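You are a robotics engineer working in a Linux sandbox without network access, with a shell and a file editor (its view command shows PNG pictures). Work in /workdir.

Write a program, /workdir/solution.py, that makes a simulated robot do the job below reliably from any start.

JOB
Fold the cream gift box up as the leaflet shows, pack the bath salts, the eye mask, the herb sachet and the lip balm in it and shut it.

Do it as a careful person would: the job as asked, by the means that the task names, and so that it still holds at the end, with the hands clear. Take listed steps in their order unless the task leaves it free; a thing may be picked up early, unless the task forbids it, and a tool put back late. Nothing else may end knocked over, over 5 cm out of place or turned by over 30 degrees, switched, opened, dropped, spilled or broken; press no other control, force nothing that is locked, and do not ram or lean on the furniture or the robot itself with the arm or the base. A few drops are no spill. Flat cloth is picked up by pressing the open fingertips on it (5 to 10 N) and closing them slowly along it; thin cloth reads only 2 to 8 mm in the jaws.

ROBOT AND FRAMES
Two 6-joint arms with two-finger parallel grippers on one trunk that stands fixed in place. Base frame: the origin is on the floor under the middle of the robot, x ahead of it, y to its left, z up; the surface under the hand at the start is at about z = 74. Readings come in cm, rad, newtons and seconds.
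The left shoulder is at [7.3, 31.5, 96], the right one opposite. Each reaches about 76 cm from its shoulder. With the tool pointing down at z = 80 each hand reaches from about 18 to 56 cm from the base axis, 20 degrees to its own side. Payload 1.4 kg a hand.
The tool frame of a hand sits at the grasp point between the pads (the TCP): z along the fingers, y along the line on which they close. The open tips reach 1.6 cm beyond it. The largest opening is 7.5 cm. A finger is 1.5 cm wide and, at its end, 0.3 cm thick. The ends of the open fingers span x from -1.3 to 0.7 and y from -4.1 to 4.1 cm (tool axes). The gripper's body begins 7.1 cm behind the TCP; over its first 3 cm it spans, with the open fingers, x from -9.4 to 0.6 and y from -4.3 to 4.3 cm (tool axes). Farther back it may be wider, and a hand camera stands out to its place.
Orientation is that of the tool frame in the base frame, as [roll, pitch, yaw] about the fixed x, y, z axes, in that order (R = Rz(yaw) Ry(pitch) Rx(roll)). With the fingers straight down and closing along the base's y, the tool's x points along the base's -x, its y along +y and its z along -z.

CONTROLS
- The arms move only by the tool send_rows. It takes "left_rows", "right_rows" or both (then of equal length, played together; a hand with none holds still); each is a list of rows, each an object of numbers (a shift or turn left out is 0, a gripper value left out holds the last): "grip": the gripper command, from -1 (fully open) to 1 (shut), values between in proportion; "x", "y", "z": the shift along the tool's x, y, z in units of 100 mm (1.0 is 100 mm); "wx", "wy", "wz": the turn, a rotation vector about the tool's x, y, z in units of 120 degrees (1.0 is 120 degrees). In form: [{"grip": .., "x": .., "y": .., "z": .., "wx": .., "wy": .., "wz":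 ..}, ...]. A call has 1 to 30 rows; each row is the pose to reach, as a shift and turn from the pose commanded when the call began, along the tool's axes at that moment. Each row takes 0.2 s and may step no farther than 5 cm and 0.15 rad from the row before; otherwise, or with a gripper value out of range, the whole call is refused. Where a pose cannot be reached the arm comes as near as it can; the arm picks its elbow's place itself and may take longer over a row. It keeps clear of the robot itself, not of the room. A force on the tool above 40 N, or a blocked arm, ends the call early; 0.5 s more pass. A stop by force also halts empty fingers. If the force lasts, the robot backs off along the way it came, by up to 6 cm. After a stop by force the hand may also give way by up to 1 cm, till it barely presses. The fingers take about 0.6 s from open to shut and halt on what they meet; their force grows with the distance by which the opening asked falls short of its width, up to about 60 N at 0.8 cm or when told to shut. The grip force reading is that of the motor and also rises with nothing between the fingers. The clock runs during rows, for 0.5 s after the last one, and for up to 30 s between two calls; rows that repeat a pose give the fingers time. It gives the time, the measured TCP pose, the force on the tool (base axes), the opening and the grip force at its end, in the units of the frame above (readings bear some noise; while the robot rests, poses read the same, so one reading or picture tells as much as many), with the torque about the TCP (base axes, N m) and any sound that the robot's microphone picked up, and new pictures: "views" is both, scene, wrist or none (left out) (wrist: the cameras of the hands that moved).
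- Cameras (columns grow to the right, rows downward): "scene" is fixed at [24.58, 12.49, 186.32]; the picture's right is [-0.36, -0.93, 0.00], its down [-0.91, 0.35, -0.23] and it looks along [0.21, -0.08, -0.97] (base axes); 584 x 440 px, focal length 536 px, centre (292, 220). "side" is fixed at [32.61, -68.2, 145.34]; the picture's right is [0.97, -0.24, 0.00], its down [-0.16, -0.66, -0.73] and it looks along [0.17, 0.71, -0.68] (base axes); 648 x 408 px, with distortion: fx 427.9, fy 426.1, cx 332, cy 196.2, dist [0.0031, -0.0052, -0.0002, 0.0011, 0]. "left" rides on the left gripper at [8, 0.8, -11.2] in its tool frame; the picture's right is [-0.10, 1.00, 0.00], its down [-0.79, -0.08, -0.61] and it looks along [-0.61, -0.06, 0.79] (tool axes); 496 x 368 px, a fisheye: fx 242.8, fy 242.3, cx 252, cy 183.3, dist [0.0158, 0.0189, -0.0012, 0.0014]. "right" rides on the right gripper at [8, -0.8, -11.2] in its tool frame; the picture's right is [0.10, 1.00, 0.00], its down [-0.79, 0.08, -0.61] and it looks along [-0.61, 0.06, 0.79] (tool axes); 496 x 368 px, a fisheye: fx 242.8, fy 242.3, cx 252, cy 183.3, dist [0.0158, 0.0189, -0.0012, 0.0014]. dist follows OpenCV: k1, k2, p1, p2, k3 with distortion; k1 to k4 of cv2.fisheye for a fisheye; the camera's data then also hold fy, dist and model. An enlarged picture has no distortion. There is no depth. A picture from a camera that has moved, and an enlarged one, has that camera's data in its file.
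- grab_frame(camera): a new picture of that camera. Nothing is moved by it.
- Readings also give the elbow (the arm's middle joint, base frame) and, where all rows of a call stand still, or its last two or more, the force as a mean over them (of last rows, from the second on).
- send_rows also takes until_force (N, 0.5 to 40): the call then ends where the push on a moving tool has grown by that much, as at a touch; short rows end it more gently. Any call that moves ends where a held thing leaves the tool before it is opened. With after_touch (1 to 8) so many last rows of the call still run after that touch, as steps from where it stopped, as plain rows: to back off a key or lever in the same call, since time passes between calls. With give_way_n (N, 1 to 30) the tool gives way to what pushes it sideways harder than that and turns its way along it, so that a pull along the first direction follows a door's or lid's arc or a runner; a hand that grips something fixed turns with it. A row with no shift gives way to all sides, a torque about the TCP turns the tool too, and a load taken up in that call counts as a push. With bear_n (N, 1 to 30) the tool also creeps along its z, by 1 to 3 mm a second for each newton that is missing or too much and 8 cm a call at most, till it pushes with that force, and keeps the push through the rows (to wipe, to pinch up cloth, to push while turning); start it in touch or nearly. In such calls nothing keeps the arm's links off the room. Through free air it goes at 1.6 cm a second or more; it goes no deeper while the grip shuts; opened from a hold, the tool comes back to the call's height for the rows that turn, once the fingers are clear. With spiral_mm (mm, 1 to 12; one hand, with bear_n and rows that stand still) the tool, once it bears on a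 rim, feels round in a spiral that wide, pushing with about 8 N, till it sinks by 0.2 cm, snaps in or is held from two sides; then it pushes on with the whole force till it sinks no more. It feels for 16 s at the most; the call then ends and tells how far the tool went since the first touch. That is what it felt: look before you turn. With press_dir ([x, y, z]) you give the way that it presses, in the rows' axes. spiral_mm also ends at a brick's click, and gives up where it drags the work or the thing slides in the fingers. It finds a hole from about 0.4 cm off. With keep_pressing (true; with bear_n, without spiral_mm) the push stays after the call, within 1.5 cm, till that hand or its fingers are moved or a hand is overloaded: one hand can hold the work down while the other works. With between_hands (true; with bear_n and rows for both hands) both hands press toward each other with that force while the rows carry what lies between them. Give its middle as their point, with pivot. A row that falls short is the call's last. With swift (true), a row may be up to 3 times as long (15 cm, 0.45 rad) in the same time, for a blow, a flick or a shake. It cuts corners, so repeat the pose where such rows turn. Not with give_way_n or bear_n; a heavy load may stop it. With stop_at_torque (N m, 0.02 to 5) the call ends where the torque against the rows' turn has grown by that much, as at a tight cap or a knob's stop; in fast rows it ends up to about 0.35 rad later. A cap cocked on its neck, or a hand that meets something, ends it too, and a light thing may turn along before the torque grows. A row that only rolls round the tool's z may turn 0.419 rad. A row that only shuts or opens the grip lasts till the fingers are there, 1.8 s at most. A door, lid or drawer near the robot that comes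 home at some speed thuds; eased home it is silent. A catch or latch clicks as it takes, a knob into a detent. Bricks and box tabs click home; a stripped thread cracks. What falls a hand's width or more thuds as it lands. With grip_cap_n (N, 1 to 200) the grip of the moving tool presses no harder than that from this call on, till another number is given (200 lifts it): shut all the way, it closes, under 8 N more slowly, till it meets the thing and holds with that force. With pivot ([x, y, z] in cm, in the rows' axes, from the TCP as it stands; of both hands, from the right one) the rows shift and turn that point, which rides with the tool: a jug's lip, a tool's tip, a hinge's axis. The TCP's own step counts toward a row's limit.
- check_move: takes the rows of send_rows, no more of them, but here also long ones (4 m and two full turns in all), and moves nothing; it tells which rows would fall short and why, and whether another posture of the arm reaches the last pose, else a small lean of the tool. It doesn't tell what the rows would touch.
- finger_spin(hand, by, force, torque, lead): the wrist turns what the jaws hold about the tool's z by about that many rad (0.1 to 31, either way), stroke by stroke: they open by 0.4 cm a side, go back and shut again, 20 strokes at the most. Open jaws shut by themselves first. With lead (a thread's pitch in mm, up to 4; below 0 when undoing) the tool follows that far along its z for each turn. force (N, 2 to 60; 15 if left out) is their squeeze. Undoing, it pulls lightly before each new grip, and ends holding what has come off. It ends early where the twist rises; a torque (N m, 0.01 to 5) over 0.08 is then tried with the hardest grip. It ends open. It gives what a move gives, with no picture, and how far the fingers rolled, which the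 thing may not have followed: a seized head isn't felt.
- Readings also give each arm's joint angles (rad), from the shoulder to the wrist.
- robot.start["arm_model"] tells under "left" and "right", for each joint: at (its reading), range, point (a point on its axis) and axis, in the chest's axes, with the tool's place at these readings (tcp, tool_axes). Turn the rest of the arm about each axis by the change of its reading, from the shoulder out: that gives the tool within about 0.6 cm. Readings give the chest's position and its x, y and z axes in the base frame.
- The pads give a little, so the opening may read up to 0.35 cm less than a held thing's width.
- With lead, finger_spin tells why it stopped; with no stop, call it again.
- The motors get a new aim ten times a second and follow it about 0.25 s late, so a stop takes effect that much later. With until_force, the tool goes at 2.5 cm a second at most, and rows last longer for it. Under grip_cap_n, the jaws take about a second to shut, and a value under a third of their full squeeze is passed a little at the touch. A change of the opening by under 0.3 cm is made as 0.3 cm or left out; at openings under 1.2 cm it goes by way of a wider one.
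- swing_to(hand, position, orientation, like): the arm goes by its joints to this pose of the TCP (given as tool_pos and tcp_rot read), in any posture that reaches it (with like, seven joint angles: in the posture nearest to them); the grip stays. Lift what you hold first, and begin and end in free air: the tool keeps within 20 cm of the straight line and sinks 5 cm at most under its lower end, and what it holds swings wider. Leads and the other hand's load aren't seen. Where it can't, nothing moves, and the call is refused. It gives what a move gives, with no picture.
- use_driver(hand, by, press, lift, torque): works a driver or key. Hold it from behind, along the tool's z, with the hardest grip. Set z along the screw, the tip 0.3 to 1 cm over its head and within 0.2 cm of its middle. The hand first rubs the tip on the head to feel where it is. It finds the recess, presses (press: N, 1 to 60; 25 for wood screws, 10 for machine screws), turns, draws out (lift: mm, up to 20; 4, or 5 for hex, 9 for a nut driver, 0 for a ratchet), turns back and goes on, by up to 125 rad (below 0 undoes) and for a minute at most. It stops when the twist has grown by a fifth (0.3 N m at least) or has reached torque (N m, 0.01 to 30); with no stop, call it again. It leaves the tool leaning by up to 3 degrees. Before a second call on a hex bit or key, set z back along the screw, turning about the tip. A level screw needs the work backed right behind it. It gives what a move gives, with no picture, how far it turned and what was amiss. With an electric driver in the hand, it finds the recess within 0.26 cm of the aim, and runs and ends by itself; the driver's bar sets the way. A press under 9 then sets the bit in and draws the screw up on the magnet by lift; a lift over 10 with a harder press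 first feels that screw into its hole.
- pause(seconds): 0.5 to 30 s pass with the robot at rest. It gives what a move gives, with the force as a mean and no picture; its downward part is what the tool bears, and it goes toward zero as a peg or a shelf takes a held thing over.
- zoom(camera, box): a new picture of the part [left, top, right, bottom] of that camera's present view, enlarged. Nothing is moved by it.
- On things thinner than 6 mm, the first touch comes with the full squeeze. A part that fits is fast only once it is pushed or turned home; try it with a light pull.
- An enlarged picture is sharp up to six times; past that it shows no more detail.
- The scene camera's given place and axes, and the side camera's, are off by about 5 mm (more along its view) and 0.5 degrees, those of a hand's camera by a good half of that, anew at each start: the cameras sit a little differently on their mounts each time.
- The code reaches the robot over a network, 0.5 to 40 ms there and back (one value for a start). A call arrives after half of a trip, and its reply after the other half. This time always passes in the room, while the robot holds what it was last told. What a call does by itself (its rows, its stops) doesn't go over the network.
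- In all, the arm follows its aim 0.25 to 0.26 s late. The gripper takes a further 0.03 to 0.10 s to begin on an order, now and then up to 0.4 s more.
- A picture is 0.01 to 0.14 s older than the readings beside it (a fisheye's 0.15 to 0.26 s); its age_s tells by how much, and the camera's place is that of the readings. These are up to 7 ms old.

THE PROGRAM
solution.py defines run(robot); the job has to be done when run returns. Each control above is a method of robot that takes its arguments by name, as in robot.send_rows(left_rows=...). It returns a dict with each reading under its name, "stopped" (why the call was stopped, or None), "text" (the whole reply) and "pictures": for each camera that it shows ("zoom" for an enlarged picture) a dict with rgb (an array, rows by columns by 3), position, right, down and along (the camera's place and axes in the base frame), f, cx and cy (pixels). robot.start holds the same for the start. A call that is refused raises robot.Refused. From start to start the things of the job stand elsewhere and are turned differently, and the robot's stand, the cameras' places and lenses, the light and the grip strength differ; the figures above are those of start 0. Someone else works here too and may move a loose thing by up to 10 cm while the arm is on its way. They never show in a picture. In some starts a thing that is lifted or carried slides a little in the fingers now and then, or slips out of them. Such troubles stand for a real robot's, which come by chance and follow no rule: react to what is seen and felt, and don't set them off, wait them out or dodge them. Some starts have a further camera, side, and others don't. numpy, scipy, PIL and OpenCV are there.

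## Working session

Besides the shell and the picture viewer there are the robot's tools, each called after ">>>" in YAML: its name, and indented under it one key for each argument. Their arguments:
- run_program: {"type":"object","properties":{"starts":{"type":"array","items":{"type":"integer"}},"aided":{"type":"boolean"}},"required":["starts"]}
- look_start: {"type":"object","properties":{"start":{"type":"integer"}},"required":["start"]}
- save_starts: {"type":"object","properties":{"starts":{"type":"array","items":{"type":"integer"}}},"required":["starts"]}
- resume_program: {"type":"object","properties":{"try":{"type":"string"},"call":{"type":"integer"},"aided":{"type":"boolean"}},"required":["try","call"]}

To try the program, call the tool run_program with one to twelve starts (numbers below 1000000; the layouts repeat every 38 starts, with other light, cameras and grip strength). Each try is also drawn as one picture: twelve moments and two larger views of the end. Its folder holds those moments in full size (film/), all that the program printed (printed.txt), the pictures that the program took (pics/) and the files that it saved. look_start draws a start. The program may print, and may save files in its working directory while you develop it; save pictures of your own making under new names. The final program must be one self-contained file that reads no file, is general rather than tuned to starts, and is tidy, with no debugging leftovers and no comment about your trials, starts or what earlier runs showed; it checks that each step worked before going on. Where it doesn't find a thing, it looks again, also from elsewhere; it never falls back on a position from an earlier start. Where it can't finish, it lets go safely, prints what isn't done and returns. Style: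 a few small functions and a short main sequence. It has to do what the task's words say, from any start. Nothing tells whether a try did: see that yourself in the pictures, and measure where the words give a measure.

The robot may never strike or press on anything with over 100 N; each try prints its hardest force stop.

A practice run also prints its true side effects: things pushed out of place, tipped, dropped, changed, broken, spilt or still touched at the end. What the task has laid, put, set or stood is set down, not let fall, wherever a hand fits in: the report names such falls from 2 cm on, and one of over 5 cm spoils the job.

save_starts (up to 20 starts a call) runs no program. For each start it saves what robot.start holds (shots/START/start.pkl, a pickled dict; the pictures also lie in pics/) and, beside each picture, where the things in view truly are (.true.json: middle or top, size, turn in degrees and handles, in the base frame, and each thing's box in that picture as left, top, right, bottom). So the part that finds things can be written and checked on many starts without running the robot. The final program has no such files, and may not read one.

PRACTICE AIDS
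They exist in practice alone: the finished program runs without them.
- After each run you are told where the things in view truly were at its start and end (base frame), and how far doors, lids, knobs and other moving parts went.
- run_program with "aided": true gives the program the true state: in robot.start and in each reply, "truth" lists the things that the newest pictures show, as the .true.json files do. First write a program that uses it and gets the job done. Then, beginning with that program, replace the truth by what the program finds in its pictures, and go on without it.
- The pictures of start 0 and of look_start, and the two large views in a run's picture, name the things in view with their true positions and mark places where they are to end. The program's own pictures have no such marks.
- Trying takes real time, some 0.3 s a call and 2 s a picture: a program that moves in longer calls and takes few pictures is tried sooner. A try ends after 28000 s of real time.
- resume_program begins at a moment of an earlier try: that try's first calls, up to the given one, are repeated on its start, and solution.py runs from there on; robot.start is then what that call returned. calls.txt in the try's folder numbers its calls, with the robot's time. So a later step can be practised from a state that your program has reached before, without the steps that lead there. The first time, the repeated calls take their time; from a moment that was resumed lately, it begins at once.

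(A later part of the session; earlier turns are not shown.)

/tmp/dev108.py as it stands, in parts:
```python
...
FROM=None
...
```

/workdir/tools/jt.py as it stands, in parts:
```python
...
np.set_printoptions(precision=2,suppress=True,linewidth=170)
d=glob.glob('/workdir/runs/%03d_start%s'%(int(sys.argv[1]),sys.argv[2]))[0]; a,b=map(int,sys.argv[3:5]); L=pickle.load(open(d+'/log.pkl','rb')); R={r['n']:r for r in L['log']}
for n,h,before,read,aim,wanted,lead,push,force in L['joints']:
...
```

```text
truly, at the start (base frame, cm): cream gift box middle [45.6, -23.3, 74.1], turned -176.0 degrees; bath salts middle [63.2, 19.8, 76.2], turned 70.0 degrees; cream gift box inside top [45.6, -23.4, 74.3], turned -176.0 degrees; eye mask middle [56.4, 23.2, 76.1], turned 65.0 degrees; herb sachet middle [42.5, 29.2, 76.1], turned 64.0 degrees; lip balm middle [49.3, 25.8, 76.2], turned 71.0 degrees; cream gift box right front ear middle [33.7, -13.6, 74.1], turned to -0.0 degrees (shut 90.0, open 0.0); cream gift box right side middle [34.5, -24.1, 74.1], turned to 0.0 degrees (shut 90.0, open 0.0); cream gift box inner wall middle [44.4, -7.4, 74.1], turned to 0.0 degrees (shut 90.0, open 0.0); cream gift box wall top middle [44.6, -10.1, 74.1], turned to -0.0 degrees (shut 90.0, open 0.0); cream gift box front wall middle [44.8, -12.9, 74.1], turned to -0.0 degrees (shut 90.0, open 0.0); cream gift box right back ear middle [35.2, -34.4, 74.1], turned to 0.0 degrees (shut 90.0, open 0.0); cream gift box left front ear middle [55.9, -12.0, 74.1], turned to -0.0 degrees (shut 90.0, open 0.0); cream gift box back wall middle [46.3, -33.6, 74.1], turned to -0.0 degrees (shut 90.0, open 0.0); gift board middle [52.8, 24.3, 74.6], turned 67.0 degrees; cream gift box left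 side middle [56.7, -22.5, 74.1], turned to 0.0 degrees (shut 90.0, open 0.0)
truly, at the end (base frame, cm): cream gift box middle [41.5, -9.1, 74.1], turned 142.0 degrees; bath salts middle [46.2, -8.7, 75.3], turned -39.0 degrees; cream gift box inside top [41.4, -9.2, 74.3], turned 142.0 degrees; eye mask middle [40.5, -4.3, 75.2], turned -39.0 degrees; lip balm middle [36.7, -9.1, 75.3], turned -39.0 degrees; cream gift box left back ear middle [41.4, -18.7, 76.6], turned to 89.5 degrees (shut 90.0, open 0.0); cream gift box back wall middle [36.5, -15.4, 76.6], turned to 87.6 degrees (shut 90.0, open 0.0); cream gift box right back ear middle [32.2, -11.4, 76.6], turned to 89.5 degrees (shut 90.0, open 0.0); gift board middle [52.8, 24.3, 74.6], turned 67.0 degrees; cream gift box lid middle [41.1, -9.6, 78.7], turned to 95.0 degrees (shut 90.0, open 0.0); cream gift box left lid wing middle [47.7, -14.6, 76.8], turned to 88.7 degrees (shut 90.0, open 0.0); cream gift box left side middle [48.3, -14.4, 76.6], turned to 89.7 degrees (shut 90.0, open 0.0); cream gift box right lid wing middle [34.7, -4.3, 76.8], turned to 87.9 degrees (shut 90.0, open 0.0); cream gift box right side middle [34.7, -3.7, 76.6], turned to 89.7 degrees (shut 90.0, open 0.0)
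truly, parts that move: cream gift box right front ear turns from 90 (shut) to 0 (open) degrees: -0 at the start, -5.3 to 148.9 on the way, 89.6 at the end; cream gift box right side turns from 90 (shut) to 0 (open) degrees: 0 at the start, -0.1 to 137.1 on the way, 89.7 at the end; cream gift box inner wall turns from 90 (shut) to 0 (open) degrees: 0 at the start, 0 to 123 on the way, 98.8 at the end; cream gift box wall top turns from 90 (shut) to 0 (open) degrees: -0 at the start, -0.2 to 80.5 on the way, 80.2 at the end; cream gift box front wall turns from 90 (shut) to 0 (open) degrees: -0 at the start, -2.6 to 90.5 on the way, 89.5 at the end; cream gift box right back ear turns from 90 (shut) to 0 (open) degrees: 0 at the start, -5.2 to 151.8 on the way, 89.5 at the end; cream gift box left front ear turns from 90 (shut) to 0 (open) degrees: -0 at the start, -5.5 to 135.6 on the way, 89.6 at the end; cream gift box back wall turns from 90 (shut) to 0 (open) degrees: -0 at the start, -1.6 to 90.5 on the way, 87.6 at the end
The box is folded, packed and shut.

start 2010: the program ran to its end; ended at 1555 s after 905 calls; force stops 0; side effects: gift sachet broken; picture: runs/129_start2010/film.png
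truly, at the start (base frame, cm): cream gift box middle [43.6, -20.3, 74.1], turned 176.0 degrees; bath salts middle [54.1, 27.1, 76.2], turned 138.0 degrees; cream gift box inside top [43.5, -20.4, 74.3], turned 176.0 degrees; eye mask middle [48.4, 22.0, 76.1], turned 133.0 degrees; herb sachet middle [37.6, 11.3, 76.1], turned 132.0 degrees; lip balm middle [43.3, 16.4, 76.2], turned 139.0 degrees; cream gift box right front ear middle [33.3, -9.0, 74.1], turned to -0.0 degrees (shut 90.0, open 0.0); gift board middle [46.0, 19.0, 74.6], turned 135.0 degrees; cream gift box right side middle [32.5, -19.4, 74.1], turned to 0.0 degrees (shut 90.0, open 0.0); cream gift box wall top middle [44.5, -7.1, 74.1], turned to -0.0 degrees (shut 90.0, open 0.0); cream gift box inner wall middle [44.7, -4.4, 74.1], turned to 0.0 degrees (shut 90.0, open 0.0); cream gift box front wall middle [44.3, -9.9, 74.1], turned to -0.0 degrees (shut 90.0, open 0.0); cream gift box right back ear middle [31.7, -29.7, 74.1], turned to 0.0 degrees (shut 90.0, open 0.0); cream gift box left front ear middle [55.4, -10.6, 74.1], turned to -0.0 degrees (shut 90.0, open 0.0); cream gift box back wall middle [42.8, -30.6, 74.1], turned to -0.0 degrees (shut 90.0, open 0.0); cream gift box left side middle [54.6, -21.1, 74.1], turned to 0.0 degrees (shut 90.0, open 0.0)
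truly, at the end (base frame, cm): cream gift box middle [41.4, -9.0, 74.1], turned 142.0 degrees; bath salts middle [46.1, -8.5, 75.3], turned 141.0 degrees; cream gift box inside top [41.3, -9.1, 74.3], turned 142.0 degrees; eye mask middle [40.3, -4.2, 75.2], turned 142.0 degrees; herb sachet middle [42.6, -14.2, 75.2], turned 141.0 degrees; lip balm middle [36.9, -9.4, 75.3], turned 142.0 degrees; cream gift box left back ear middle [41.4, -18.6, 76.6], turned to 89.4 degrees (shut 90.0, open 0.0); cream gift box back wall middle [36.5, -15.3, 76.6], turned to 87.6 degrees (shut 90.0, open 0.0); cream gift box right back ear middle [32.1, -11.3, 76.6], turned to 89.4 degrees (shut 90.0, open 0.0); gift board middle [46.0, 19.0, 74.6], turned 135.0 degrees; cream gift box lid middle [41.0, -9.5, 78.7], turned to 95.0 degrees (shut 90.0, open 0.0); cream gift box left lid wing middle [47.6, -14.4, 76.8], turned to 88.5 degrees (shut 90.0, open 0.0); cream gift box left side middle [48.2, -14.3, 76.6], turned to 89.7 degrees (shut 90.0, open 0.0); cream gift box right lid wing middle [34.6, -4.3, 76.8], turned to 88.5 degrees (shut 90.0, open 0.0); cream gift box right side middle [34.6, -3.6, 76.6], turned to 89.7 degrees (shut 90.0, open 0.0)
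truly, parts that move: cream gift box right front ear turns from 90 (shut) to 0 (open) degrees: -0 at the start, -11.2 to 147.1 on the way, 89.6 at the end; cream gift box right side turns from 90 (shut) to 0 (open) degrees: 0 at the start, 0 to 139.9 on the way, 89.7 at the end; cream gift box wall top turns from 90 (shut) to 0 (open) degrees: -0 at the start, -0.2 to 82.8 on the way, 82.2 at the end; cream gift box inner wall turns from 90 (shut) to 0 (open) degrees: 0 at the start, 0 to 120.5 on the way, 96.9 at the end; cream gift box front wall turns from 90 (shut) to 0 (open) degrees: -0 at the start, -4.6 to 90.6 on the way, 89.5 at the end; cream gift box right back ear turns from 90 (shut) to 0 (open) degrees: 0 at the start, -11.2 to 149.2 on the way, 89.4 at the end; cream gift box left front ear turns from 90 (shut) to 0 (open) degrees: -0 at the start, -5.3 to 141.5 on the way, 89.6 at the end; cream gift box back wall turns from 90 (shut) to 0 (open) degrees: -0 at the start, -1.7 to 90.5 on the way, 87.6 at the end
The box is folded, packed and shut.

start 2011: the program ran to its end; ended at 1254 s after 703 calls; force stops 0; side effects: none; picture: runs/129_start2011/film.png
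truly, at the start (base frame, cm): cream gift box middle [42.0, -22.7, 74.1], turned 145.0 degrees; bath salts middle [34.1, 30.8, 76.2], turned -132.0 degrees; cream gift box inside top [41.9, -22.8, 74.3], turned 145.0 degrees; eye mask middle [39.1, 25.2, 76.1], turned -137.0 degrees; herb sachet middle [49.8, 14.4, 76.1], turned -138.0 degrees; lip balm middle [44.8, 20.0, 76.2], turned -131.0 degrees; gift board middle [42.1, 22.7, 74.6], turned -135.0 degrees; cream gift box right front ear middle [38.9, -7.7, 74.1], turned to -0.0 degrees (shut 90.0, open 0.0); cream gift box right side middle [32.9, -16.3, 74.1], turned to 0.0 degrees (shut 90.0, open 0.0); cream gift box right back ear middle [27.0, -24.8, 74.1], turned to 0.0 degrees (shut 90.0, open 0.0); cream gift box front wall middle [47.9, -14.2, 74.1], turned to -0.0 degrees (shut 90.0, open 0.0); cream gift box wall top middle [49.5, -11.9, 74.1], turned to -0.0 degrees (shut 90.0, open 0.0); cream gift box inner wall middle [51.1, -9.6, 74.1], turned to -0.0 degrees (shut 90.0, open 0.0); cream gift box back wall middle [36.0, -31.2, 74.1], turned to -0.0 degrees (shut 90.0, open 0.0); cream gift box right lid wing middle [22.0, -33.7, 74.1], turned to 0.0 degrees (shut 90.0, open 0.0); cream gift box left front ear middle [57.1, -20.4, 74.1], turned to -0.0 degrees (shut 90.0, open 0.0)
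truly, at the end (base frame, cm): cream gift box middle [41.6, -9.0, 74.1], turned 141.0 degrees; bath salts middle [46.1, -8.8, 75.3], turned 141.0 degrees; cream gift box inside top [41.5, -9.2, 74.3], turned 141.0 degrees; eye mask middle [40.9, -4.3, 75.2], turned 141.0 degrees; herb sachet middle [42.4, -14.0, 75.2], turned 140.0 degrees; lip balm middle [36.8, -9.2, 75.3], turned 141.0 degrees; gift board middle [42.2, 22.7, 74.6], turned -135.0 degrees; cream gift box left back ear middle [41.5, -18.7, 76.6], turned to 89.5 degrees (shut 90.0, open 0.0); cream gift box back wall middle [36.6, -15.3, 76.6], turned to 87.6 degrees (shut 90.0, open 0.0); cream gift box right back ear middle [32.2, -11.3, 76.6], turned to 89.5 degrees (shut 90.0, open 0.0); cream gift box lid middle [41.1, -9.6, 78.7], turned to 95.0 degrees (shut 90.0, open 0.0); cream gift box left lid wing middle [47.7, -14.6, 76.8], turned to 88.3 degrees (shut 90.0, open 0.0); cream gift box left side middle [48.4, -14.4, 76.6], turned to 89.7 degrees (shut 90.0, open 0.0); cream gift box right lid wing middle [34.8, -4.3, 76.8], turned to 88.2 degrees (shut 90.0, open 0.0); cream gift box right side middle [34.8, -3.6, 76.6], turned to 89.7 degrees (shut 90.0, open 0.0)
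truly, parts that move: cream gift box right front ear turns from 90 (shut) to 0 (open) degrees: -0 at the start, -12.7 to 152.6 on the way, 89.6 at the end; cream gift box right side turns from 90 (shut) to 0 (open) degrees: 0 at the start, 0 to 140.6 on the way, 89.7 at the end; cream gift box right back ear turns from 90 (shut) to 0 (open) degrees: 0 at the start, -12.7 to 148.8 on the way, 89.5 at the end; cream gift box front wall turns from 90 (shut) to 0 (open) degrees: -0 at the start, -1.2 to 90.6 on the way, 89.5 at the end; cream gift box wall top turns from 90 (shut) to 0 (open) degrees: -0 at the start, -0.3 to 80.2 on the way, 79.8 at the end; cream gift box inner wall turns from 90 (shut) to 0 (open) degrees: -0 at the start, -0 to 124.2 on the way, 99.2 at the end; cream gift box back wall turns from 90 (shut) to 0 (open) degrees: -0 at the start, -1.6 to 90.5 on the way, 87.6 at the end; cream gift box right lid wing turns from 90 (shut) to 0 (open) degrees: 0 at the start, 0 to 152.9 on the way, 88.2 at the end
The box is folded, packed and shut.

start 2012: the program ran to its end; ended at 1492 s after 856 calls; force stops 0; side effects: none; picture: runs/129_start2012/film.png
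truly, at the start (base frame, cm): cream gift box middle [46.5, -4.2, 74.1], turned 163.0 degrees; bath salts middle [62.4, 18.3, 76.2], turned 35.0 degrees; cream gift box inside top [46.4, -4.3, 74.3], turned 163.0 degrees; eye mask middle [58.7, 24.9, 76.1], turned 30.0 degrees; herb sachet middle [50.7, 37.8, 76.1], turned 29.0 degrees; lip balm middle [54.4, 31.1, 76.2], turned 36.0 degrees; cream gift box right side middle [35.8, -0.8, 74.1], turned to -0.0 degrees (shut 90.0, open 0.0); cream gift box right back ear middle [32.8, -10.7, 74.1], turned to 0.0 degrees (shut 90.0, open 0.0); cream gift box right front ear middle [39.0, 9.2, 74.1], turned to -0.0 degrees (shut 90.0, open 0.0); cream gift box right lid wing middle [30.7, -20.8, 74.1], turned to 0.0 degrees (shut 90.0, open 0.0); cream gift box back wall middle [43.4, -14.1, 74.1], turned to -0.0 degrees (shut 90.0, open 0.0); cream gift box front wall middle [49.5, 5.8, 74.1], turned to -0.0 degrees (shut 90.0, open 0.0); cream gift box lid middle [40.4, -23.5, 74.1], turned to -0.0 degrees (shut 90.0, open 0.0); cream gift box wall top middle [50.4, 8.4, 74.1], turned to -0.0 degrees (shut 90.0, open 0.0); cream gift box inner wall middle [51.2, 11.0, 74.1], turned to -0.0 degrees (shut 90.0, open 0.0); cream gift box left side middle [57.1, -7.5, 74.1], turned to -0.0 degrees (shut 90.0, open 0.0)
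truly, at the end (base frame, cm): cream gift box middle [37.0, 5.8, 74.1], turned -179.0 degrees; bath salts middle [40.2, 3.0, 75.3], turned 8.0 degrees; cream gift box inside top [37.0, 5.6, 74.3], turned -179.0 degrees; eye mask middle [33.0, 8.1, 75.2], turned 1.0 degrees; herb sachet middle [32.9, 1.8, 75.2], turned 2.0 degrees; lip balm middle [40.8, 8.3, 75.3], turned 1.0 degrees; cream gift box lid flap middle [37.4, -13.8, 89.5], turned to 63.5 degrees (shut 90.0, open 0.0); cream gift box right front ear middle [31.0, 13.2, 76.7], turned to 89.6 degrees (shut 90.0, open 0.0); cream gift box wall top middle [36.8, 13.4, 79.2], turned to 73.6 degrees (shut 90.0, open 0.0); cream gift box front wall middle [36.8, 13.7, 76.6], turned to 89.7 degrees (shut 90.0, open 0.0); cream gift box inner wall middle [36.8, 13.0, 76.8], turned to 105.2 degrees (shut 90.0, open 0.0); cream gift box right lid wing middle [29.1, -9.7, 82.9], turned to 87.9 degrees (shut 90.0, open 0.0); cream gift box lid middle [37.4, -10.9, 81.6], turned to 43.0 degrees (shut 90.0, open 0.0); cream gift box left front ear middle [42.6, 13.5, 76.7], turned to 89.7 degrees (shut 90.0, open 0.0); gift board middle [56.4, 27.9, 74.6], turned 32.0 degrees; cream gift box right side middle [28.3, 5.6, 76.6], turned to 88.5 degrees (shut 90.0, open 0.0)
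truly, parts that move: cream gift box right side turns from 90 (shut) to 0 (open) degrees: -0 at the start, -0.1 to 136.6 on the way, 88.5 at the end; cream gift box right back ear turns from 90 (shut) to 0 (open) degrees: 0 at the start, -4.3 to 152.3 on the way, 88.3 at the end; cream gift box right front ear turns from 90 (shut) to 0 (open) degrees: -0 at the start, -4.3 to 155 on the way, 89.6 at the end; cream gift box right lid wing turns from 90 (shut) to 0 (open) degrees: 0 at the start, 0 to 153 on the way, 87.9 at the end; cream gift box back wall turns from 90 (shut) to 0 (open) degrees: -0 at the start, -11.1 to 74.1 on the way, 14.3 at the end; cream gift box front wall turns from 90 (shut) to 0 (open) degrees: -0 at the start, -0 to 90.6 on the way, 89.7 at the end; cream gift box lid turns from 90 (shut) to 0 (open) degrees: -0 at the start, -0.8 to 86.3 on the way, 43 at the end; cream gift box wall top turns from 90 (shut) to 0 (open) degrees: -0 at the start, -0.3 to 81 on the way, 73.6 at the end
Taking it up again: the box isn't as it was left
Taking it up again: the lid catches on the walls
Taking it up again: the box isn't as it was left
Stopped: the box isn't as it was left. Not done: shutting the lid, pressing the lid home.

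start 2013: the program ran to its end; ended at 1442 s after 816 calls; force stops 0; side effects: none; picture: runs/129_start2013/film.png
truly, at the start (base frame, cm): cream gift box middle [34.3, -6.1, 74.1], turned 176.0 degrees; bath salts middle [38.8, 39.3, 76.2], turned -179.0 degrees; cream gift box inside top [34.3, -6.3, 74.3], turned 176.0 degrees; eye mask middle [38.2, 31.7, 76.1], turned 176.0 degrees; herb sachet middle [37.7, 16.5, 76.1], turned 175.0 degrees; lip balm middle [38.3, 24.1, 76.2], turned -178.0 degrees; cream gift box right side middle [23.3, -5.3, 74.1], turned to 0.0 degrees (shut 90.0, open 0.0); cream gift box right front ear middle [24.0, 5.1, 74.1], turned to -0.0 degrees (shut 90.0, open 0.0); cream gift box front wall middle [35.1, 4.2, 74.1], turned to -0.0 degrees (shut 90.0, open 0.0); cream gift box wall top middle [35.3, 7.0, 74.1], turned to -0.0 degrees (shut 90.0, open 0.0); cream gift box inner wall middle [35.5, 9.7, 74.1], turned to 0.0 degrees (shut 90.0, open 0.0); gift board middle [38.5, 27.9, 74.6], turned 178.0 degrees; cream gift box right back ear middle [22.5, -15.6, 74.1], turned to 0.0 degrees (shut 90.0, open 0.0); cream gift box back wall middle [33.6, -16.5, 74.1], turned to -0.0 degrees (shut 90.0, open 0.0); cream gift box left side middle [45.4, -6.9, 74.1], turned to 0.0 degrees (shut 90.0, open 0.0); cream gift box left front ear middle [46.2, 3.5, 74.1], turned to -0.0 degrees (shut 90.0, open 0.0)
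truly, at the end (base frame, cm): cream gift box middle [37.8, -9.3, 74.1], turned 178.0 degrees; bath salts middle [34.4, -6.2, 75.3], turned 178.0 degrees; cream gift box inside top [37.8, -9.4, 74.3], turned 178.0 degrees; eye mask middle [41.6, -12.4, 75.2], turned 178.0 degrees; herb sachet middle [41.6, -6.6, 75.2], turned 177.0 degrees; lip balm middle [34.3, -12.4, 75.3], turned 178.0 degrees; gift board middle [38.5, 27.9, 74.6], turned 178.0 degrees; cream gift box right back ear middle [31.7, -16.7, 76.6], turned to 89.5 degrees (shut 90.0, open 0.0); cream gift box back wall middle [37.6, -17.3, 76.6], turned to 87.6 degrees (shut 90.0, open 0.0); cream gift box left back ear middle [43.5, -17.0, 76.6], turned to 89.4 degrees (shut 90.0, open 0.0); cream gift box right lid wing middle [29.6, -9.5, 76.8], turned to 88.3 degrees (shut 90.0, open 0.0); cream gift box right side middle [29.2, -9.0, 76.6], turned to 89.7 degrees (shut 90.0, open 0.0); cream gift box lid middle [37.8, -10.0, 78.7], turned to 95.0 degrees (shut 90.0, open 0.0); cream gift box left lid wing middle [46.1, -10.0, 76.8], turned to 88.5 degrees (shut 90.0, open 0.0); cream gift box left side middle [46.5, -9.5, 76.6], turned to 89.7 degrees (shut 90.0, open 0.0)
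truly, parts that move: cream gift box right side turns from 90 (shut) to 0 (open) degrees: 0 at the start, 0 to 138.6 on the way, 89.7 at the end; cream gift box right front ear turns from 90 (shut) to 0 (open) degrees: -0 at the start, -8.4 to 154.5 on the way, 89.6 at the end; cream gift box front wall turns from 90 (shut) to 0 (open) degrees: -0 at the start, -0.7 to 90.6 on the way, 89.5 at the end; cream gift box wall top turns from 90 (shut) to 0 (open) degrees: -0 at the start, -0.3 to 81 on the way, 80.8 at the end; cream gift box inner wall turns from 90 (shut) to 0 (open) degrees: 0 at the start, 0 to 121.7 on the way, 98.3 at the end; cream gift box right back ear turns from 90 (shut) to 0 (open) degrees: 0 at the start, -8.4 to 152.2 on the way, 89.5 at the end; cream gift box back wall turns from 90 (shut) to 0 (open) degrees: -0 at the start, -6.5 to 90.5 on the way, 87.6 at the end; cream gift box left side turns from 90 (shut) to 0 (open) degrees: 0 at the start, 0 to 138.6 on the way, 89.7 at the end
The box is folded, packed and shut.

start 2014: the program ran to its end; ended at 1446 s after 848 calls; force stops 0; side effects: none; picture: runs/129_start2014/film.png
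truly, at the start (base frame, cm): cream gift box middle [47.1, -4.6, 74.1], turned -178.0 degrees; bath salts middle [42.9, 35.1, 76.2], turned -132.0 degrees; cream gift box inside top [47.1, -4.8, 74.3], turned -178.0 degrees; eye mask middle [47.9, 29.4, 76.1], turned -137.0 degrees; herb sachet middle [58.7, 18.6, 76.1], turned -138.0 degrees; lip balm middle [53.6, 24.3, 76.2], turned -131.0 degrees; cream gift box right side middle [36.0, -4.9, 74.1], turned to 0.0 degrees (shut 90.0, open 0.0); cream gift box right front ear middle [35.7, 5.6, 74.1], turned to -0.0 degrees (shut 90.0, open 0.0); cream gift box right back ear middle [36.3, -15.2, 74.1], turned to 0.0 degrees (shut 90.0, open 0.0); cream gift box front wall middle [46.8, 5.8, 74.1], turned to -0.0 degrees (shut 90.0, open 0.0); cream gift box wall top middle [46.7, 8.6, 74.1], turned to -0.0 degrees (shut 90.0, open 0.0); cream gift box back wall middle [47.4, -15.0, 74.1], turned to -0.0 degrees (shut 90.0, open 0.0); cream gift box inner wall middle [46.7, 11.3, 74.1], turned to 0.0 degrees (shut 90.0, open 0.0); cream gift box right lid wing middle [37.6, -25.4, 74.1], turned to 0.0 degrees (shut 90.0, open 0.0); gift board middle [50.9, 27.0, 74.6], turned -135.0 degrees; cream gift box lid middle [47.6, -24.8, 74.1], turned to 0.0 degrees (shut 90.0, open 0.0)
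truly, at the end (base frame, cm): cream gift box middle [42.7, -9.1, 74.1], turned 143.0 degrees; bath salts middle [47.3, -8.4, 75.3], turned 144.0 degrees; cream gift box inside top [42.6, -9.2, 74.3], turned 143.0 degrees; eye mask middle [41.6, -4.2, 75.2], turned 143.0 degrees; herb sachet middle [43.5, -13.4, 75.2], turned 143.0 degrees; lip balm middle [37.5, -9.3, 75.3], turned 143.0 degrees; cream gift box left back ear middle [42.8, -18.7, 76.6], turned to 89.5 degrees (shut 90.0, open 0.0); cream gift box back wall middle [37.8, -15.5, 76.6], turned to 87.6 degrees (shut 90.0, open 0.0); cream gift box right back ear middle [33.4, -11.6, 76.6], turned to 89.5 degrees (shut 90.0, open 0.0); gift board middle [50.9, 27.0, 74.6], turned -135.0 degrees; cream gift box lid middle [42.2, -9.7, 78.7], turned to 95.0 degrees (shut 90.0, open 0.0); cream gift box left lid wing middle [49.0, -14.4, 76.8], turned to 88.8 degrees (shut 90.0, open 0.0); cream gift box left side middle [49.6, -14.3, 76.6], turned to 89.7 degrees (shut 90.0, open 0.0); cream gift box right lid wing middle [35.8, -4.5, 76.8], turned to 87.9 degrees (shut 90.0, open 0.0); cream gift box right side middle [35.7, -3.9, 76.6], turned to 89.7 degrees (shut 90.0, open 0.0)
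truly, parts that move: cream gift box right side turns from 90 (shut) to 0 (open) degrees: 0 at the start, 0 to 137.6 on the way, 89.7 at the end; cream gift box right front ear turns from 90 (shut) to 0 (open) degrees: -0 at the start, -6.4 to 145 on the way, 89.6 at the end; cream gift box right back ear turns from 90 (shut) to 0 (open) degrees: 0 at the start, -6.3 to 146.3 on the way, 89.5 at the end; cream gift box front wall turns from 90 (shut) to 0 (open) degrees: -0 at the start, -9.5 to 93.1 on the way, 89.5 at the end; cream gift box wall top turns from 90 (shut) to 0 (open) degrees: -0 at the start, -0.3 to 81.4 on the way, 81.2 at the end; cream gift box back wall turns from 90 (shut) to 0 (open) degrees: -0 at the start, -1.6 to 90.5 on the way, 87.6 at the end; cream gift box inner wall turns from 90 (shut) to 0 (open) degrees: 0 at the start, 0 to 122.2 on the way, 97.8 at the end; cream gift box right lid wing turns from 90 (shut) to 0 (open) degrees: 0 at the start, 0 to 148.1 on the way, 87.9 at the end
The box is folded, packed and shut.

start 2015: the program ran to its end; ended at 1507 s after 868 calls; force stops 0; side effects: none; picture: runs/129_start2015/film.png
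truly, at the start (base frame, cm): cream gift box middle [46.4, -1.6, 74.1], turned 158.0 degrees; bath salts middle [39.4, 26.1, 76.2], turned -96.0 degrees; cream gift box inside top [46.3, -1.7, 74.3], turned 158.0 degrees; eye mask middle [46.9, 24.5, 76.1], turned -101.0 degrees; herb sachet middle [61.9, 22.1, 76.1], turned -102.0 degrees; lip balm middle [54.5, 23.7, 76.2], turned -95.0 degrees; cream gift box right back ear middle [32.2, -7.0, 74.1], turned to 0.0 degrees (shut 90.0, open 0.0); cream gift box right side middle [36.1, 2.6, 74.1], turned to 0.0 degrees (shut 90.0, open 0.0); cream gift box right lid wing middle [29.4, -16.9, 74.1], turned to 0.0 degrees (shut 90.0, open 0.0); cream gift box right front ear middle [40.0, 12.3, 74.1], turned to -0.0 degrees (shut 90.0, open 0.0); gift board middle [50.7, 24.3, 74.6], turned -99.0 degrees; cream gift box back wall middle [42.5, -11.2, 74.1], turned to -0.0 degrees (shut 90.0, open 0.0); cream gift box lid middle [38.8, -20.4, 74.1], turned to 0.0 degrees (shut 90.0, open 0.0); cream gift box inner wall middle [52.3, 13.2, 74.1], turned to 0.0 degrees (shut 90.0, open 0.0); cream gift box wall top middle [51.3, 10.6, 74.1], turned to -0.0 degrees (shut 90.0, open 0.0); cream gift box front wall middle [50.2, 8.0, 74.1], turned to -0.0 degrees (shut 90.0, open 0.0)
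truly, at the end (base frame, cm): cream gift box middle [36.3, 3.7, 74.1], turned -171.0 degrees; bath salts middle [40.2, 1.1, 75.3], turned 16.0 degrees; cream gift box inside top [36.3, 3.5, 74.3], turned -171.0 degrees; eye mask middle [31.7, 5.0, 75.2], turned 8.0 degrees; herb sachet middle [39.3, 6.3, 75.2], turned -170.0 degrees; lip balm middle [33.5, -0.8, 75.3], turned -171.0 degrees; cream gift box lid flap middle [39.5, -15.5, 89.6], turned to 61.8 degrees (shut 90.0, open 0.0); cream gift box right lid wing middle [30.6, -12.6, 82.9], turned to 87.3 degrees (shut 90.0, open 0.0); cream gift box lid middle [39.0, -12.7, 81.6], turned to 43.8 degrees (shut 90.0, open 0.0); cream gift box wall top middle [35.1, 11.2, 79.1], turned to 74.1 degrees (shut 90.0, open 0.0); cream gift box right front ear middle [29.4, 10.2, 76.7], turned to 89.8 degrees (shut 90.0, open 0.0); cream gift box front wall middle [35.0, 11.5, 76.6], turned to 89.7 degrees (shut 90.0, open 0.0); gift board middle [50.8, 24.3, 74.6], turned -99.0 degrees; cream gift box inner wall middle [35.1, 10.8, 76.8], turned to 104.7 degrees (shut 90.0, open 0.0); cream gift box left front ear middle [40.8, 12.1, 76.7], turned to 89.9 degrees (shut 90.0, open 0.0); cream gift box left lid wing middle [47.0, -9.9, 82.9], turned to 85.0 degrees (shut 90.0, open 0.0)
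truly, parts that move: cream gift box right back ear turns from 90 (shut) to 0 (open) degrees: 0 at the start, -6 to 140.4 on the way, 82.1 at the end; cream gift box right side turns from 90 (shut) to 0 (open) degrees: 0 at the start, 0 to 137.5 on the way, 88.4 at the end; cream gift box right lid wing turns from 90 (shut) to 0 (open) degrees: 0 at the start, 0 to 152.5 on the way, 87.3 at the end; cream gift box right front ear turns from 90 (shut) to 0 (open) degrees: -0 at the start, -6.1 to 152.7 on the way, 89.8 at the end; cream gift box back wall turns from 90 (shut) to 0 (open) degrees: -0 at the start, -2.4 to 76.3 on the way, 14.1 at the end; cream gift box lid turns from 90 (shut) to 0 (open) degrees: 0 at the start, -0.6 to 86.3 on the way, 43.8 at the end; cream gift box inner wall turns from 90 (shut) to 0 (open) degrees: 0 at the start, 0 to 123.1 on the way, 104.7 at the end; cream gift box wall top turns from 90 (shut) to 0 (open) degrees: -0 at the start, -0.3 to 80.7 on the way, 74.1 at the end
Taking it up again: the box isn't as it was left
Taking it up again: the lid catches on the walls
Taking it up again: a move was stopped: row 17 (row 17: the arm would meet the other arm; short by 4.3 cm and 0.052 rad)
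Stopped: a move was stopped: row 17 (row 17: the arm would meet the other arm; short by 4.2 cm and 0.052 rad). Not done: shutting the lid, pressing the lid home.

start 2016: the program ran to its end; ended at 1312 s after 748 calls; force stops 0; side effects: none; picture: runs/129_start2016/film.png
truly, at the start (base frame, cm): cream gift box middle [36.0, -15.1, 74.1], turned -164.0 degrees; bath salts middle [57.3, 29.4, 76.2], turned 161.0 degrees; cream gift box inside top [36.0, -15.3, 74.3], turned -164.0 degrees; eye mask middle [54.2, 22.5, 76.1], turned 156.0 degrees; herb sachet middle [48.6, 8.4, 76.1], turned 155.0 degrees; lip balm middle [51.7, 15.3, 76.2], turned 162.0 degrees; cream gift box front wall middle [33.1, -5.1, 74.1], turned to -0.0 degrees (shut 90.0, open 0.0); cream gift box wall top middle [32.3, -2.5, 74.1], turned to -0.0 degrees (shut 90.0, open 0.0); cream gift box inner wall middle [31.6, 0.2, 74.1], turned to 0.0 degrees (shut 90.0, open 0.0); cream gift box right front ear middle [22.4, -8.1, 74.1], turned to -0.0 degrees (shut 90.0, open 0.0); cream gift box right side middle [25.3, -18.2, 74.1], turned to 0.0 degrees (shut 90.0, open 0.0); cream gift box left front ear middle [43.7, -2.0, 74.1], turned to -0.0 degrees (shut 90.0, open 0.0); cream gift box left side middle [46.7, -12.0, 74.1], turned to 0.0 degrees (shut 90.0, open 0.0); cream gift box back wall middle [38.8, -25.1, 74.1], turned to -0.0 degrees (shut 90.0, open 0.0); cream gift box right back ear middle [28.2, -28.1, 74.1], turned to 0.0 degrees (shut 90.0, open 0.0); cream gift box left back ear middle [49.5, -22.0, 74.1], turned to 0.0 degrees (shut 90.0, open 0.0)
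truly, at the end (base frame, cm): cream gift box middle [42.9, -8.1, 74.1], turned 143.0 degrees; bath salts middle [47.4, -7.6, 75.3], turned 143.0 degrees; cream gift box inside top [42.8, -8.2, 74.3], turned 143.0 degrees; eye mask middle [41.9, -3.4, 76.2], turned 140.0 degrees; herb sachet middle [43.8, -12.6, 75.2], turned 142.0 degrees; lip balm middle [38.4, -8.5, 75.3], turned 142.0 degrees; cream gift box left back ear middle [43.0, -17.7, 76.6], turned to 89.4 degrees (shut 90.0, open 0.0); cream gift box back wall middle [38.0, -14.4, 76.6], turned to 87.6 degrees (shut 90.0, open 0.0); cream gift box right back ear middle [33.6, -10.5, 76.6], turned to 89.5 degrees (shut 90.0, open 0.0); cream gift box lid middle [42.4, -8.6, 78.7], turned to 95.0 degrees (shut 90.0, open 0.0); cream gift box left lid wing middle [49.1, -13.4, 76.8], turned to 88.7 degrees (shut 90.0, open 0.0); cream gift box left side middle [49.8, -13.3, 76.6], turned to 89.7 degrees (shut 90.0, open 0.0); gift board middle [53.1, 18.8, 74.6], turned 158.0 degrees; cream gift box right lid wing middle [36.0, -3.4, 76.8], turned to 88.7 degrees (shut 90.0, open 0.0); cream gift box right side middle [36.0, -2.8, 76.6], turned to 89.7 degrees (shut 90.0, open 0.0)
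truly, parts that move: cream gift box front wall turns from 90 (shut) to 0 (open) degrees: -0 at the start, -0.4 to 90.5 on the way, 89.5 at the end; cream gift box wall top turns from 90 (shut) to 0 (open) degrees: -0 at the start, -0.3 to 80.7 on the way, 79.8 at the end; cream gift box inner wall turns from 90 (shut) to 0 (open) degrees: 0 at the start, 0 to 127.4 on the way, 99.3 at the end; cream gift box right front ear turns from 90 (shut) to 0 (open) degrees: -0 at the start, -6.1 to 151.3 on the way, 89.6 at the end; cream gift box right side turns from 90 (shut) to 0 (open) degrees: 0 at the start, 0 to 137.5 on the way, 89.7 at the end; cream gift box left front ear turns from 90 (shut) to 0 (open) degrees: -0 at the start, -13.5 to 141.7 on the way, 89.6 at the end; cream gift box left side turns from 90 (shut) to 0 (open) degrees: 0 at the start, 0 to 141 on the way, 89.7 at the end; cream gift box back wall turns from 90 (shut) to 0 (open) degrees: -0 at the start, -4 to 90.5 on the way, 87.6 at the end
The box is folded, packed and shut.

start 2017: the program ran to its end; ended at 1467 s after 863 calls; force stops 1, the hardest at 40 N; side effects: none; picture: runs/129_start2017/film.png
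truly, at the start (base frame, cm): cream gift box middle [48.0, -33.9, 74.1], turned 162.0 degrees; bath salts middle [39.9, 4.1, 76.2], turned -27.0 degrees; cream gift box inside top [47.9, -34.0, 74.3], turned 162.0 degrees; eye mask middle [44.0, 10.5, 76.1], turned -32.0 degrees; herb sachet middle [51.5, 23.8, 76.1], turned -33.0 degrees; lip balm middle [47.4, 17.3, 76.2], turned -26.0 degrees; cream gift box right front ear middle [40.6, -20.5, 74.1], turned to -0.0 degrees (shut 90.0, open 0.0); cream gift box right side middle [37.4, -30.5, 74.1], turned to 0.0 degrees (shut 90.0, open 0.0); cream gift box front wall middle [51.1, -24.0, 74.1], turned to -0.0 degrees (shut 90.0, open 0.0); cream gift box wall top middle [52.0, -21.3, 74.1], turned to -0.0 degrees (shut 90.0, open 0.0); cream gift box inner wall middle [52.8, -18.7, 74.1], turned to 0.0 degrees (shut 90.0, open 0.0); cream gift box right back ear middle [34.3, -40.3, 74.1], turned to 0.0 degrees (shut 90.0, open 0.0); cream gift box back wall middle [44.8, -43.8, 74.1], turned to -0.0 degrees (shut 90.0, open 0.0); cream gift box left front ear middle [61.7, -27.3, 74.1], turned to -0.0 degrees (shut 90.0, open 0.0); cream gift box left side middle [58.6, -37.3, 74.1], turned to 0.0 degrees (shut 90.0, open 0.0); gift board middle [45.6, 14.0, 74.6], turned -30.0 degrees
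truly, at the end (base frame, cm): cream gift box middle [40.0, -12.2, 74.1], turned 143.0 degrees; bath salts middle [44.7, -12.0, 75.3], turned -38.0 degrees; cream gift box inside top [39.9, -12.4, 74.3], turned 143.0 degrees; eye mask middle [39.2, -8.0, 76.2], turned -39.0 degrees; herb sachet middle [41.9, -17.1, 75.2], turned -36.0 degrees; lip balm middle [35.6, -12.8, 75.3], turned -37.0 degrees; cream gift box left back ear middle [40.1, -21.8, 76.6], turned to 89.4 degrees (shut 90.0, open 0.0); cream gift box back wall middle [35.1, -18.6, 76.6], turned to 87.6 degrees (shut 90.0, open 0.0); cream gift box right back ear middle [30.7, -14.7, 76.6], turned to 89.4 degrees (shut 90.0, open 0.0); cream gift box lid middle [39.6, -12.8, 78.7], turned to 95.0 degrees (shut 90.0, open 0.0); cream gift box left lid wing middle [46.3, -17.6, 76.8], turned to 88.9 degrees (shut 90.0, open 0.0); cream gift box left side middle [46.9, -17.5, 76.6], turned to 89.7 degrees (shut 90.0, open 0.0); cream gift box right lid wing middle [33.2, -7.6, 76.8], turned to 88.0 degrees (shut 90.0, open 0.0); cream gift box right side middle [33.1, -7.0, 76.6], turned to 89.7 degrees (shut 90.0, open 0.0); gift board middle [45.6, 14.0, 74.6], turned -30.0 degrees; cream gift box wall top middle [44.6, -6.2, 79.1], turned to 79.8 degrees (shut 90.0, open 0.0)
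truly, parts that move: cream gift box right front ear turns from 90 (shut) to 0 (open) degrees: -0 at the start, -6.8 to 154 on the way, 89.6 at the end; cream gift box right side turns from 90 (shut) to 0 (open) degrees: 0 at the start, 0 to 137.8 on the way, 89.7 at the end; cream gift box front wall turns from 90 (shut) to 0 (open) degrees: -0 at the start, -8.7 to 90.6 on the way, 89.5 at the end; cream gift box wall top turns from 90 (shut) to 0 (open) degrees: -0 at the start, -0.3 to 80 on the way, 79.8 at the end; cream gift box inner wall turns from 90 (shut) to 0 (open) degrees: 0 at the start, 0 to 124.2 on the way, 99.3 at the end; cream gift box right back ear turns from 90 (shut) to 0 (open) degrees: 0 at the start, -6.8 to 149.3 on the way, 89.4 at the end; cream gift box back wall turns from 90 (shut) to 0 (open) degrees: -0 at the start, -1.8 to 90.5 on the way, 87.6 at the end; cream gift box left front ear turns from 90 (shut) to 0 (open) degrees: -0 at the start, -7.2 to 133.2 on the way, 89.6 at the end
Taking it up again: a move was stopped: row 1 (row 1: the arm can't take that pose from this posture; short by 0.0 cm and 0.07 rad)
The box is folded, packed and shut.
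```

View /workdir/runs/129_start2012/film.png

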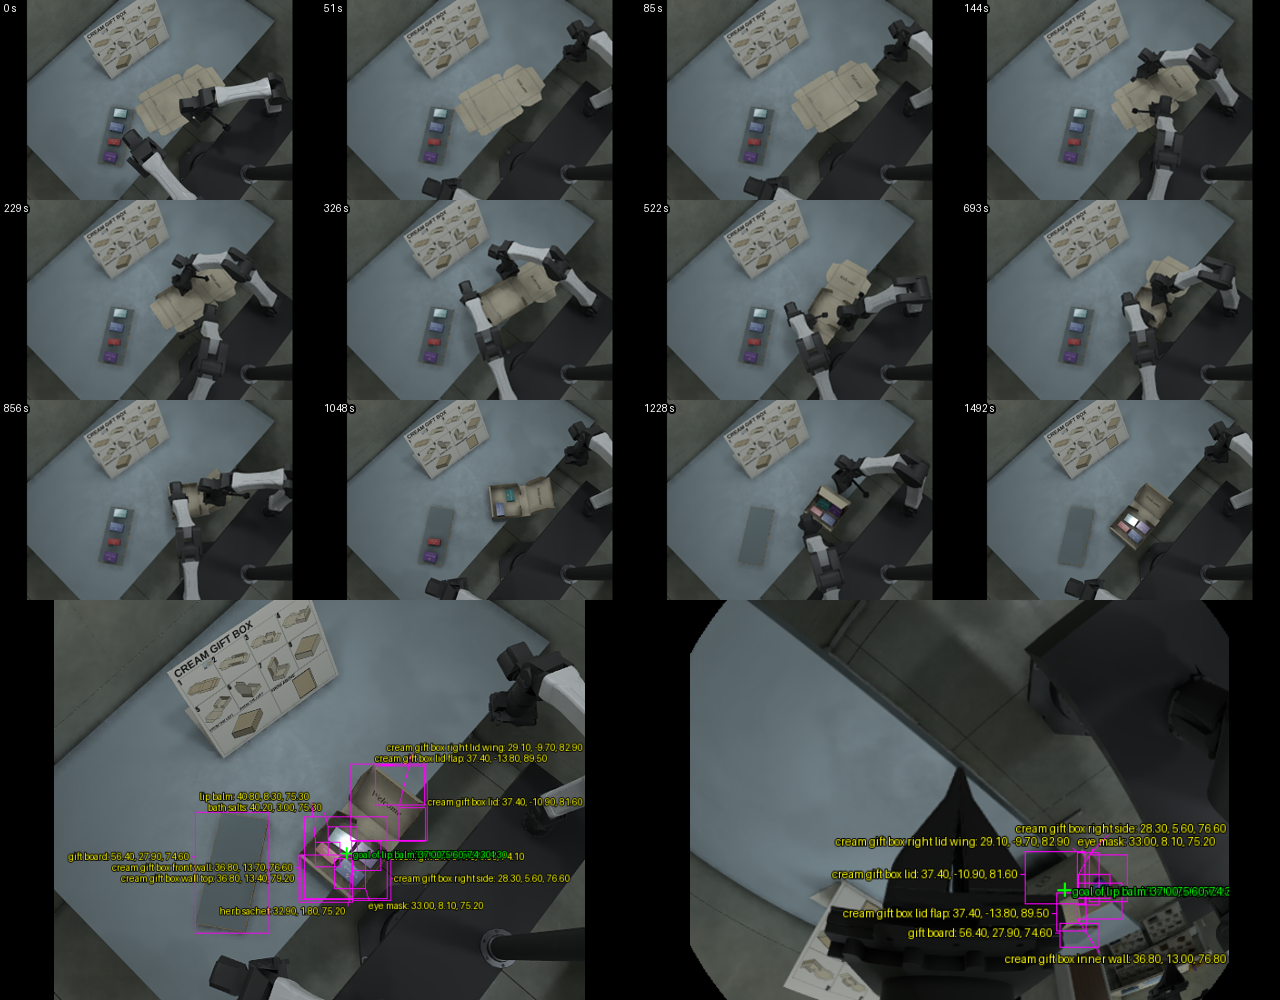

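```bash
cd /workdir && cp solution.py old/solution_129.py; cp -r src old/src_129; ls runs/129_start2012/pics | grep png | tail -40 | tr '\n' ' '; echo; ls runs/129_start2015/pics | grep png | tail -40 | tr '\n' ' '; cat tools/packed.py; ls runs/129_start2012 runs/129_start2012/film; tail -3 runs/129_start2012/calls.txt
```

```text
797_zoom.png 798_right.png 801_zoom.png 802_left.png 805_zoom.png 806_right.png 846_zoom.png 849_left.png 850_zoom.png 852_zoom.png 853_zoom.png 855_zoom.png 856_right.png 858_zoom.png 859_right.png 861_zoom.png 862_right.png 864_zoom.png 865_right.png 868_zoom.png 869_left.png 872_zoom.png 873_right.png 882_zoom.png 884_left.png 885_zoom.png 888_zoom.png 889_zoom.png 891_zoom.png 892_right.png 894_zoom.png 895_right.png 897_zoom.png 898_right.png 900_zoom.png 901_right.png 904_zoom.png 905_left.png 908_zoom.png 909_right.png 
772_left.png 775_zoom.png 776_right.png 816_zoom.png 817_left.png 823_zoom.png 825_left.png 826_zoom.png 828_zoom.png 829_zoom.png 831_zoom.png 832_right.png 835_zoom.png 836_right.png 838_zoom.png 839_right.png 841_zoom.png 842_right.png 845_zoom.png 846_left.png 849_zoom.png 850_right.png 890_zoom.png 893_left.png 894_zoom.png 896_zoom.png 897_zoom.png 899_zoom.png 900_right.png 902_zoom.png 903_right.png 911_zoom.png 913_left.png 914_zoom.png 916_zoom.png 917_zoom.png 919_zoom.png 920_right.png 922_zoom.png 923_right.png """packed.py RUN: for each start, the zoom before shutting and the last one"""
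import sys,glob,cv2,numpy as np
tiles=[]
for d in sorted(glob.glob('/workdir/runs/%03d_*'%int(sys.argv[1]))):
    z=sorted(glob.glob(d+'/pics/*zoom*.png'),key=lambda p:int(p.split('/')[-1].split('_')[0]))
    def colour(p):
        h=cv2.cvtColor(cv2.imread(p),cv2.COLOR_BGR2HSV).astype(int); m=(h[...,1]>90)&(h[...,2]>50)&((h[...,0]>60)|(h[...,0]<6)); return m.mean()
    best=max(z[-int(sys.argv[2]) if sys.argv[2:] else -8:],key=colour)
    t=[]
    for p in(best,z[-1]):
        im=cv2.imread(p); H,W=im.shape[:2]; s=int(H*.36); t.append(cv2.resize(im[H//2-s:H//2+s,W//2-s:W//2+s],(250,250),interpolation=cv2.INTER_AREA))
    t=np.hstack(t); cv2.putText(t,d.split('start')[-1],(4,18),0,.6,(0,255,255),2); tiles.append(t)
while len(tiles)%3: tiles.append(tiles[0]*0)
cv2.imwrite('/tmp/m.png',np.vstack([np.hstack(tiles[i:i+3]) for i in range(0,len(tiles),3)]))
runs/129_start2012:
calls.txt
film
film.png
pics
printed.txt
solution.py

runs/129_start2012/film:
00_0s.png
01_51s.png
02_85s.png
03_144s.png
04_229s.png
05_326s.png
06_522s.png
07_693s.png
08_856s.png
09_1048s.png
10_1228s.png
11_1492s.png
854 1483.4 s swing_to
855 1487.4 s send_rows
856 1492.0 s send_rows
```

```bash
cd /workdir && cat > tools/sheet.py <<'E'
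"""sheet.py RUN START FROM TO [kind] [cols]"""
import sys,glob,cv2,numpy as np
d=glob.glob('/workdir/runs/%03d_start%s'%(int(sys.argv[1]),sys.argv[2]))[0]; a,b=map(int,sys.argv[3:5]); kind=sys.argv[5] if sys.argv[5:] else ''
cols=int(sys.argv[6]) if sys.argv[6:] else 5; W=1500//cols
num=lambda p:int(p.split('/')[-1].split('_')[0])
T=[]
for p in sorted(glob.glob(d+'/pics/*%s*.png'%kind),key=num):
    if a<=num(p)<=b:
        im=cv2.imread(p)
        if 'zoom' in p: H,w=im.shape[:2]; im=im[H//8:-H//8,w//8:-w//8]
        im=cv2.resize(im,(W,W*3//4),interpolation=cv2.INTER_AREA); cv2.putText(im,p.split('/')[-1][:-4],(4,16),0,.5,(0,255,255),1); T.append(im)
while len(T)%cols: T.append(T[0]*0)
cv2.imwrite('/tmp/m.png',np.vstack([np.hstack(T[i:i+cols]) for i in range(0,len(T),cols)]))
E
ls runs/129_start2012/pics | grep png | tail -70 | head -32| tr '\n' ' '; python3 tools/sheet.py 129 2012 715 853 '' 6
```

```text
683_left.png 684_zoom.png 697_left.png 698_zoom.png 703_zoom.png 705_zoom.png 706_right.png 708_zoom.png 709_right.png 712_zoom.png 713_right.png 722_right.png 723_zoom.png 726_zoom.png 727_left.png 730_zoom.png 731_right.png 772_zoom.png 773_left.png 779_zoom.png 781_left.png 782_zoom.png 784_zoom.png 785_zoom.png 787_zoom.png 788_right.png 790_zoom.png 791_right.png 793_zoom.png 794_right.png 797_zoom.png 798_right.png 
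```

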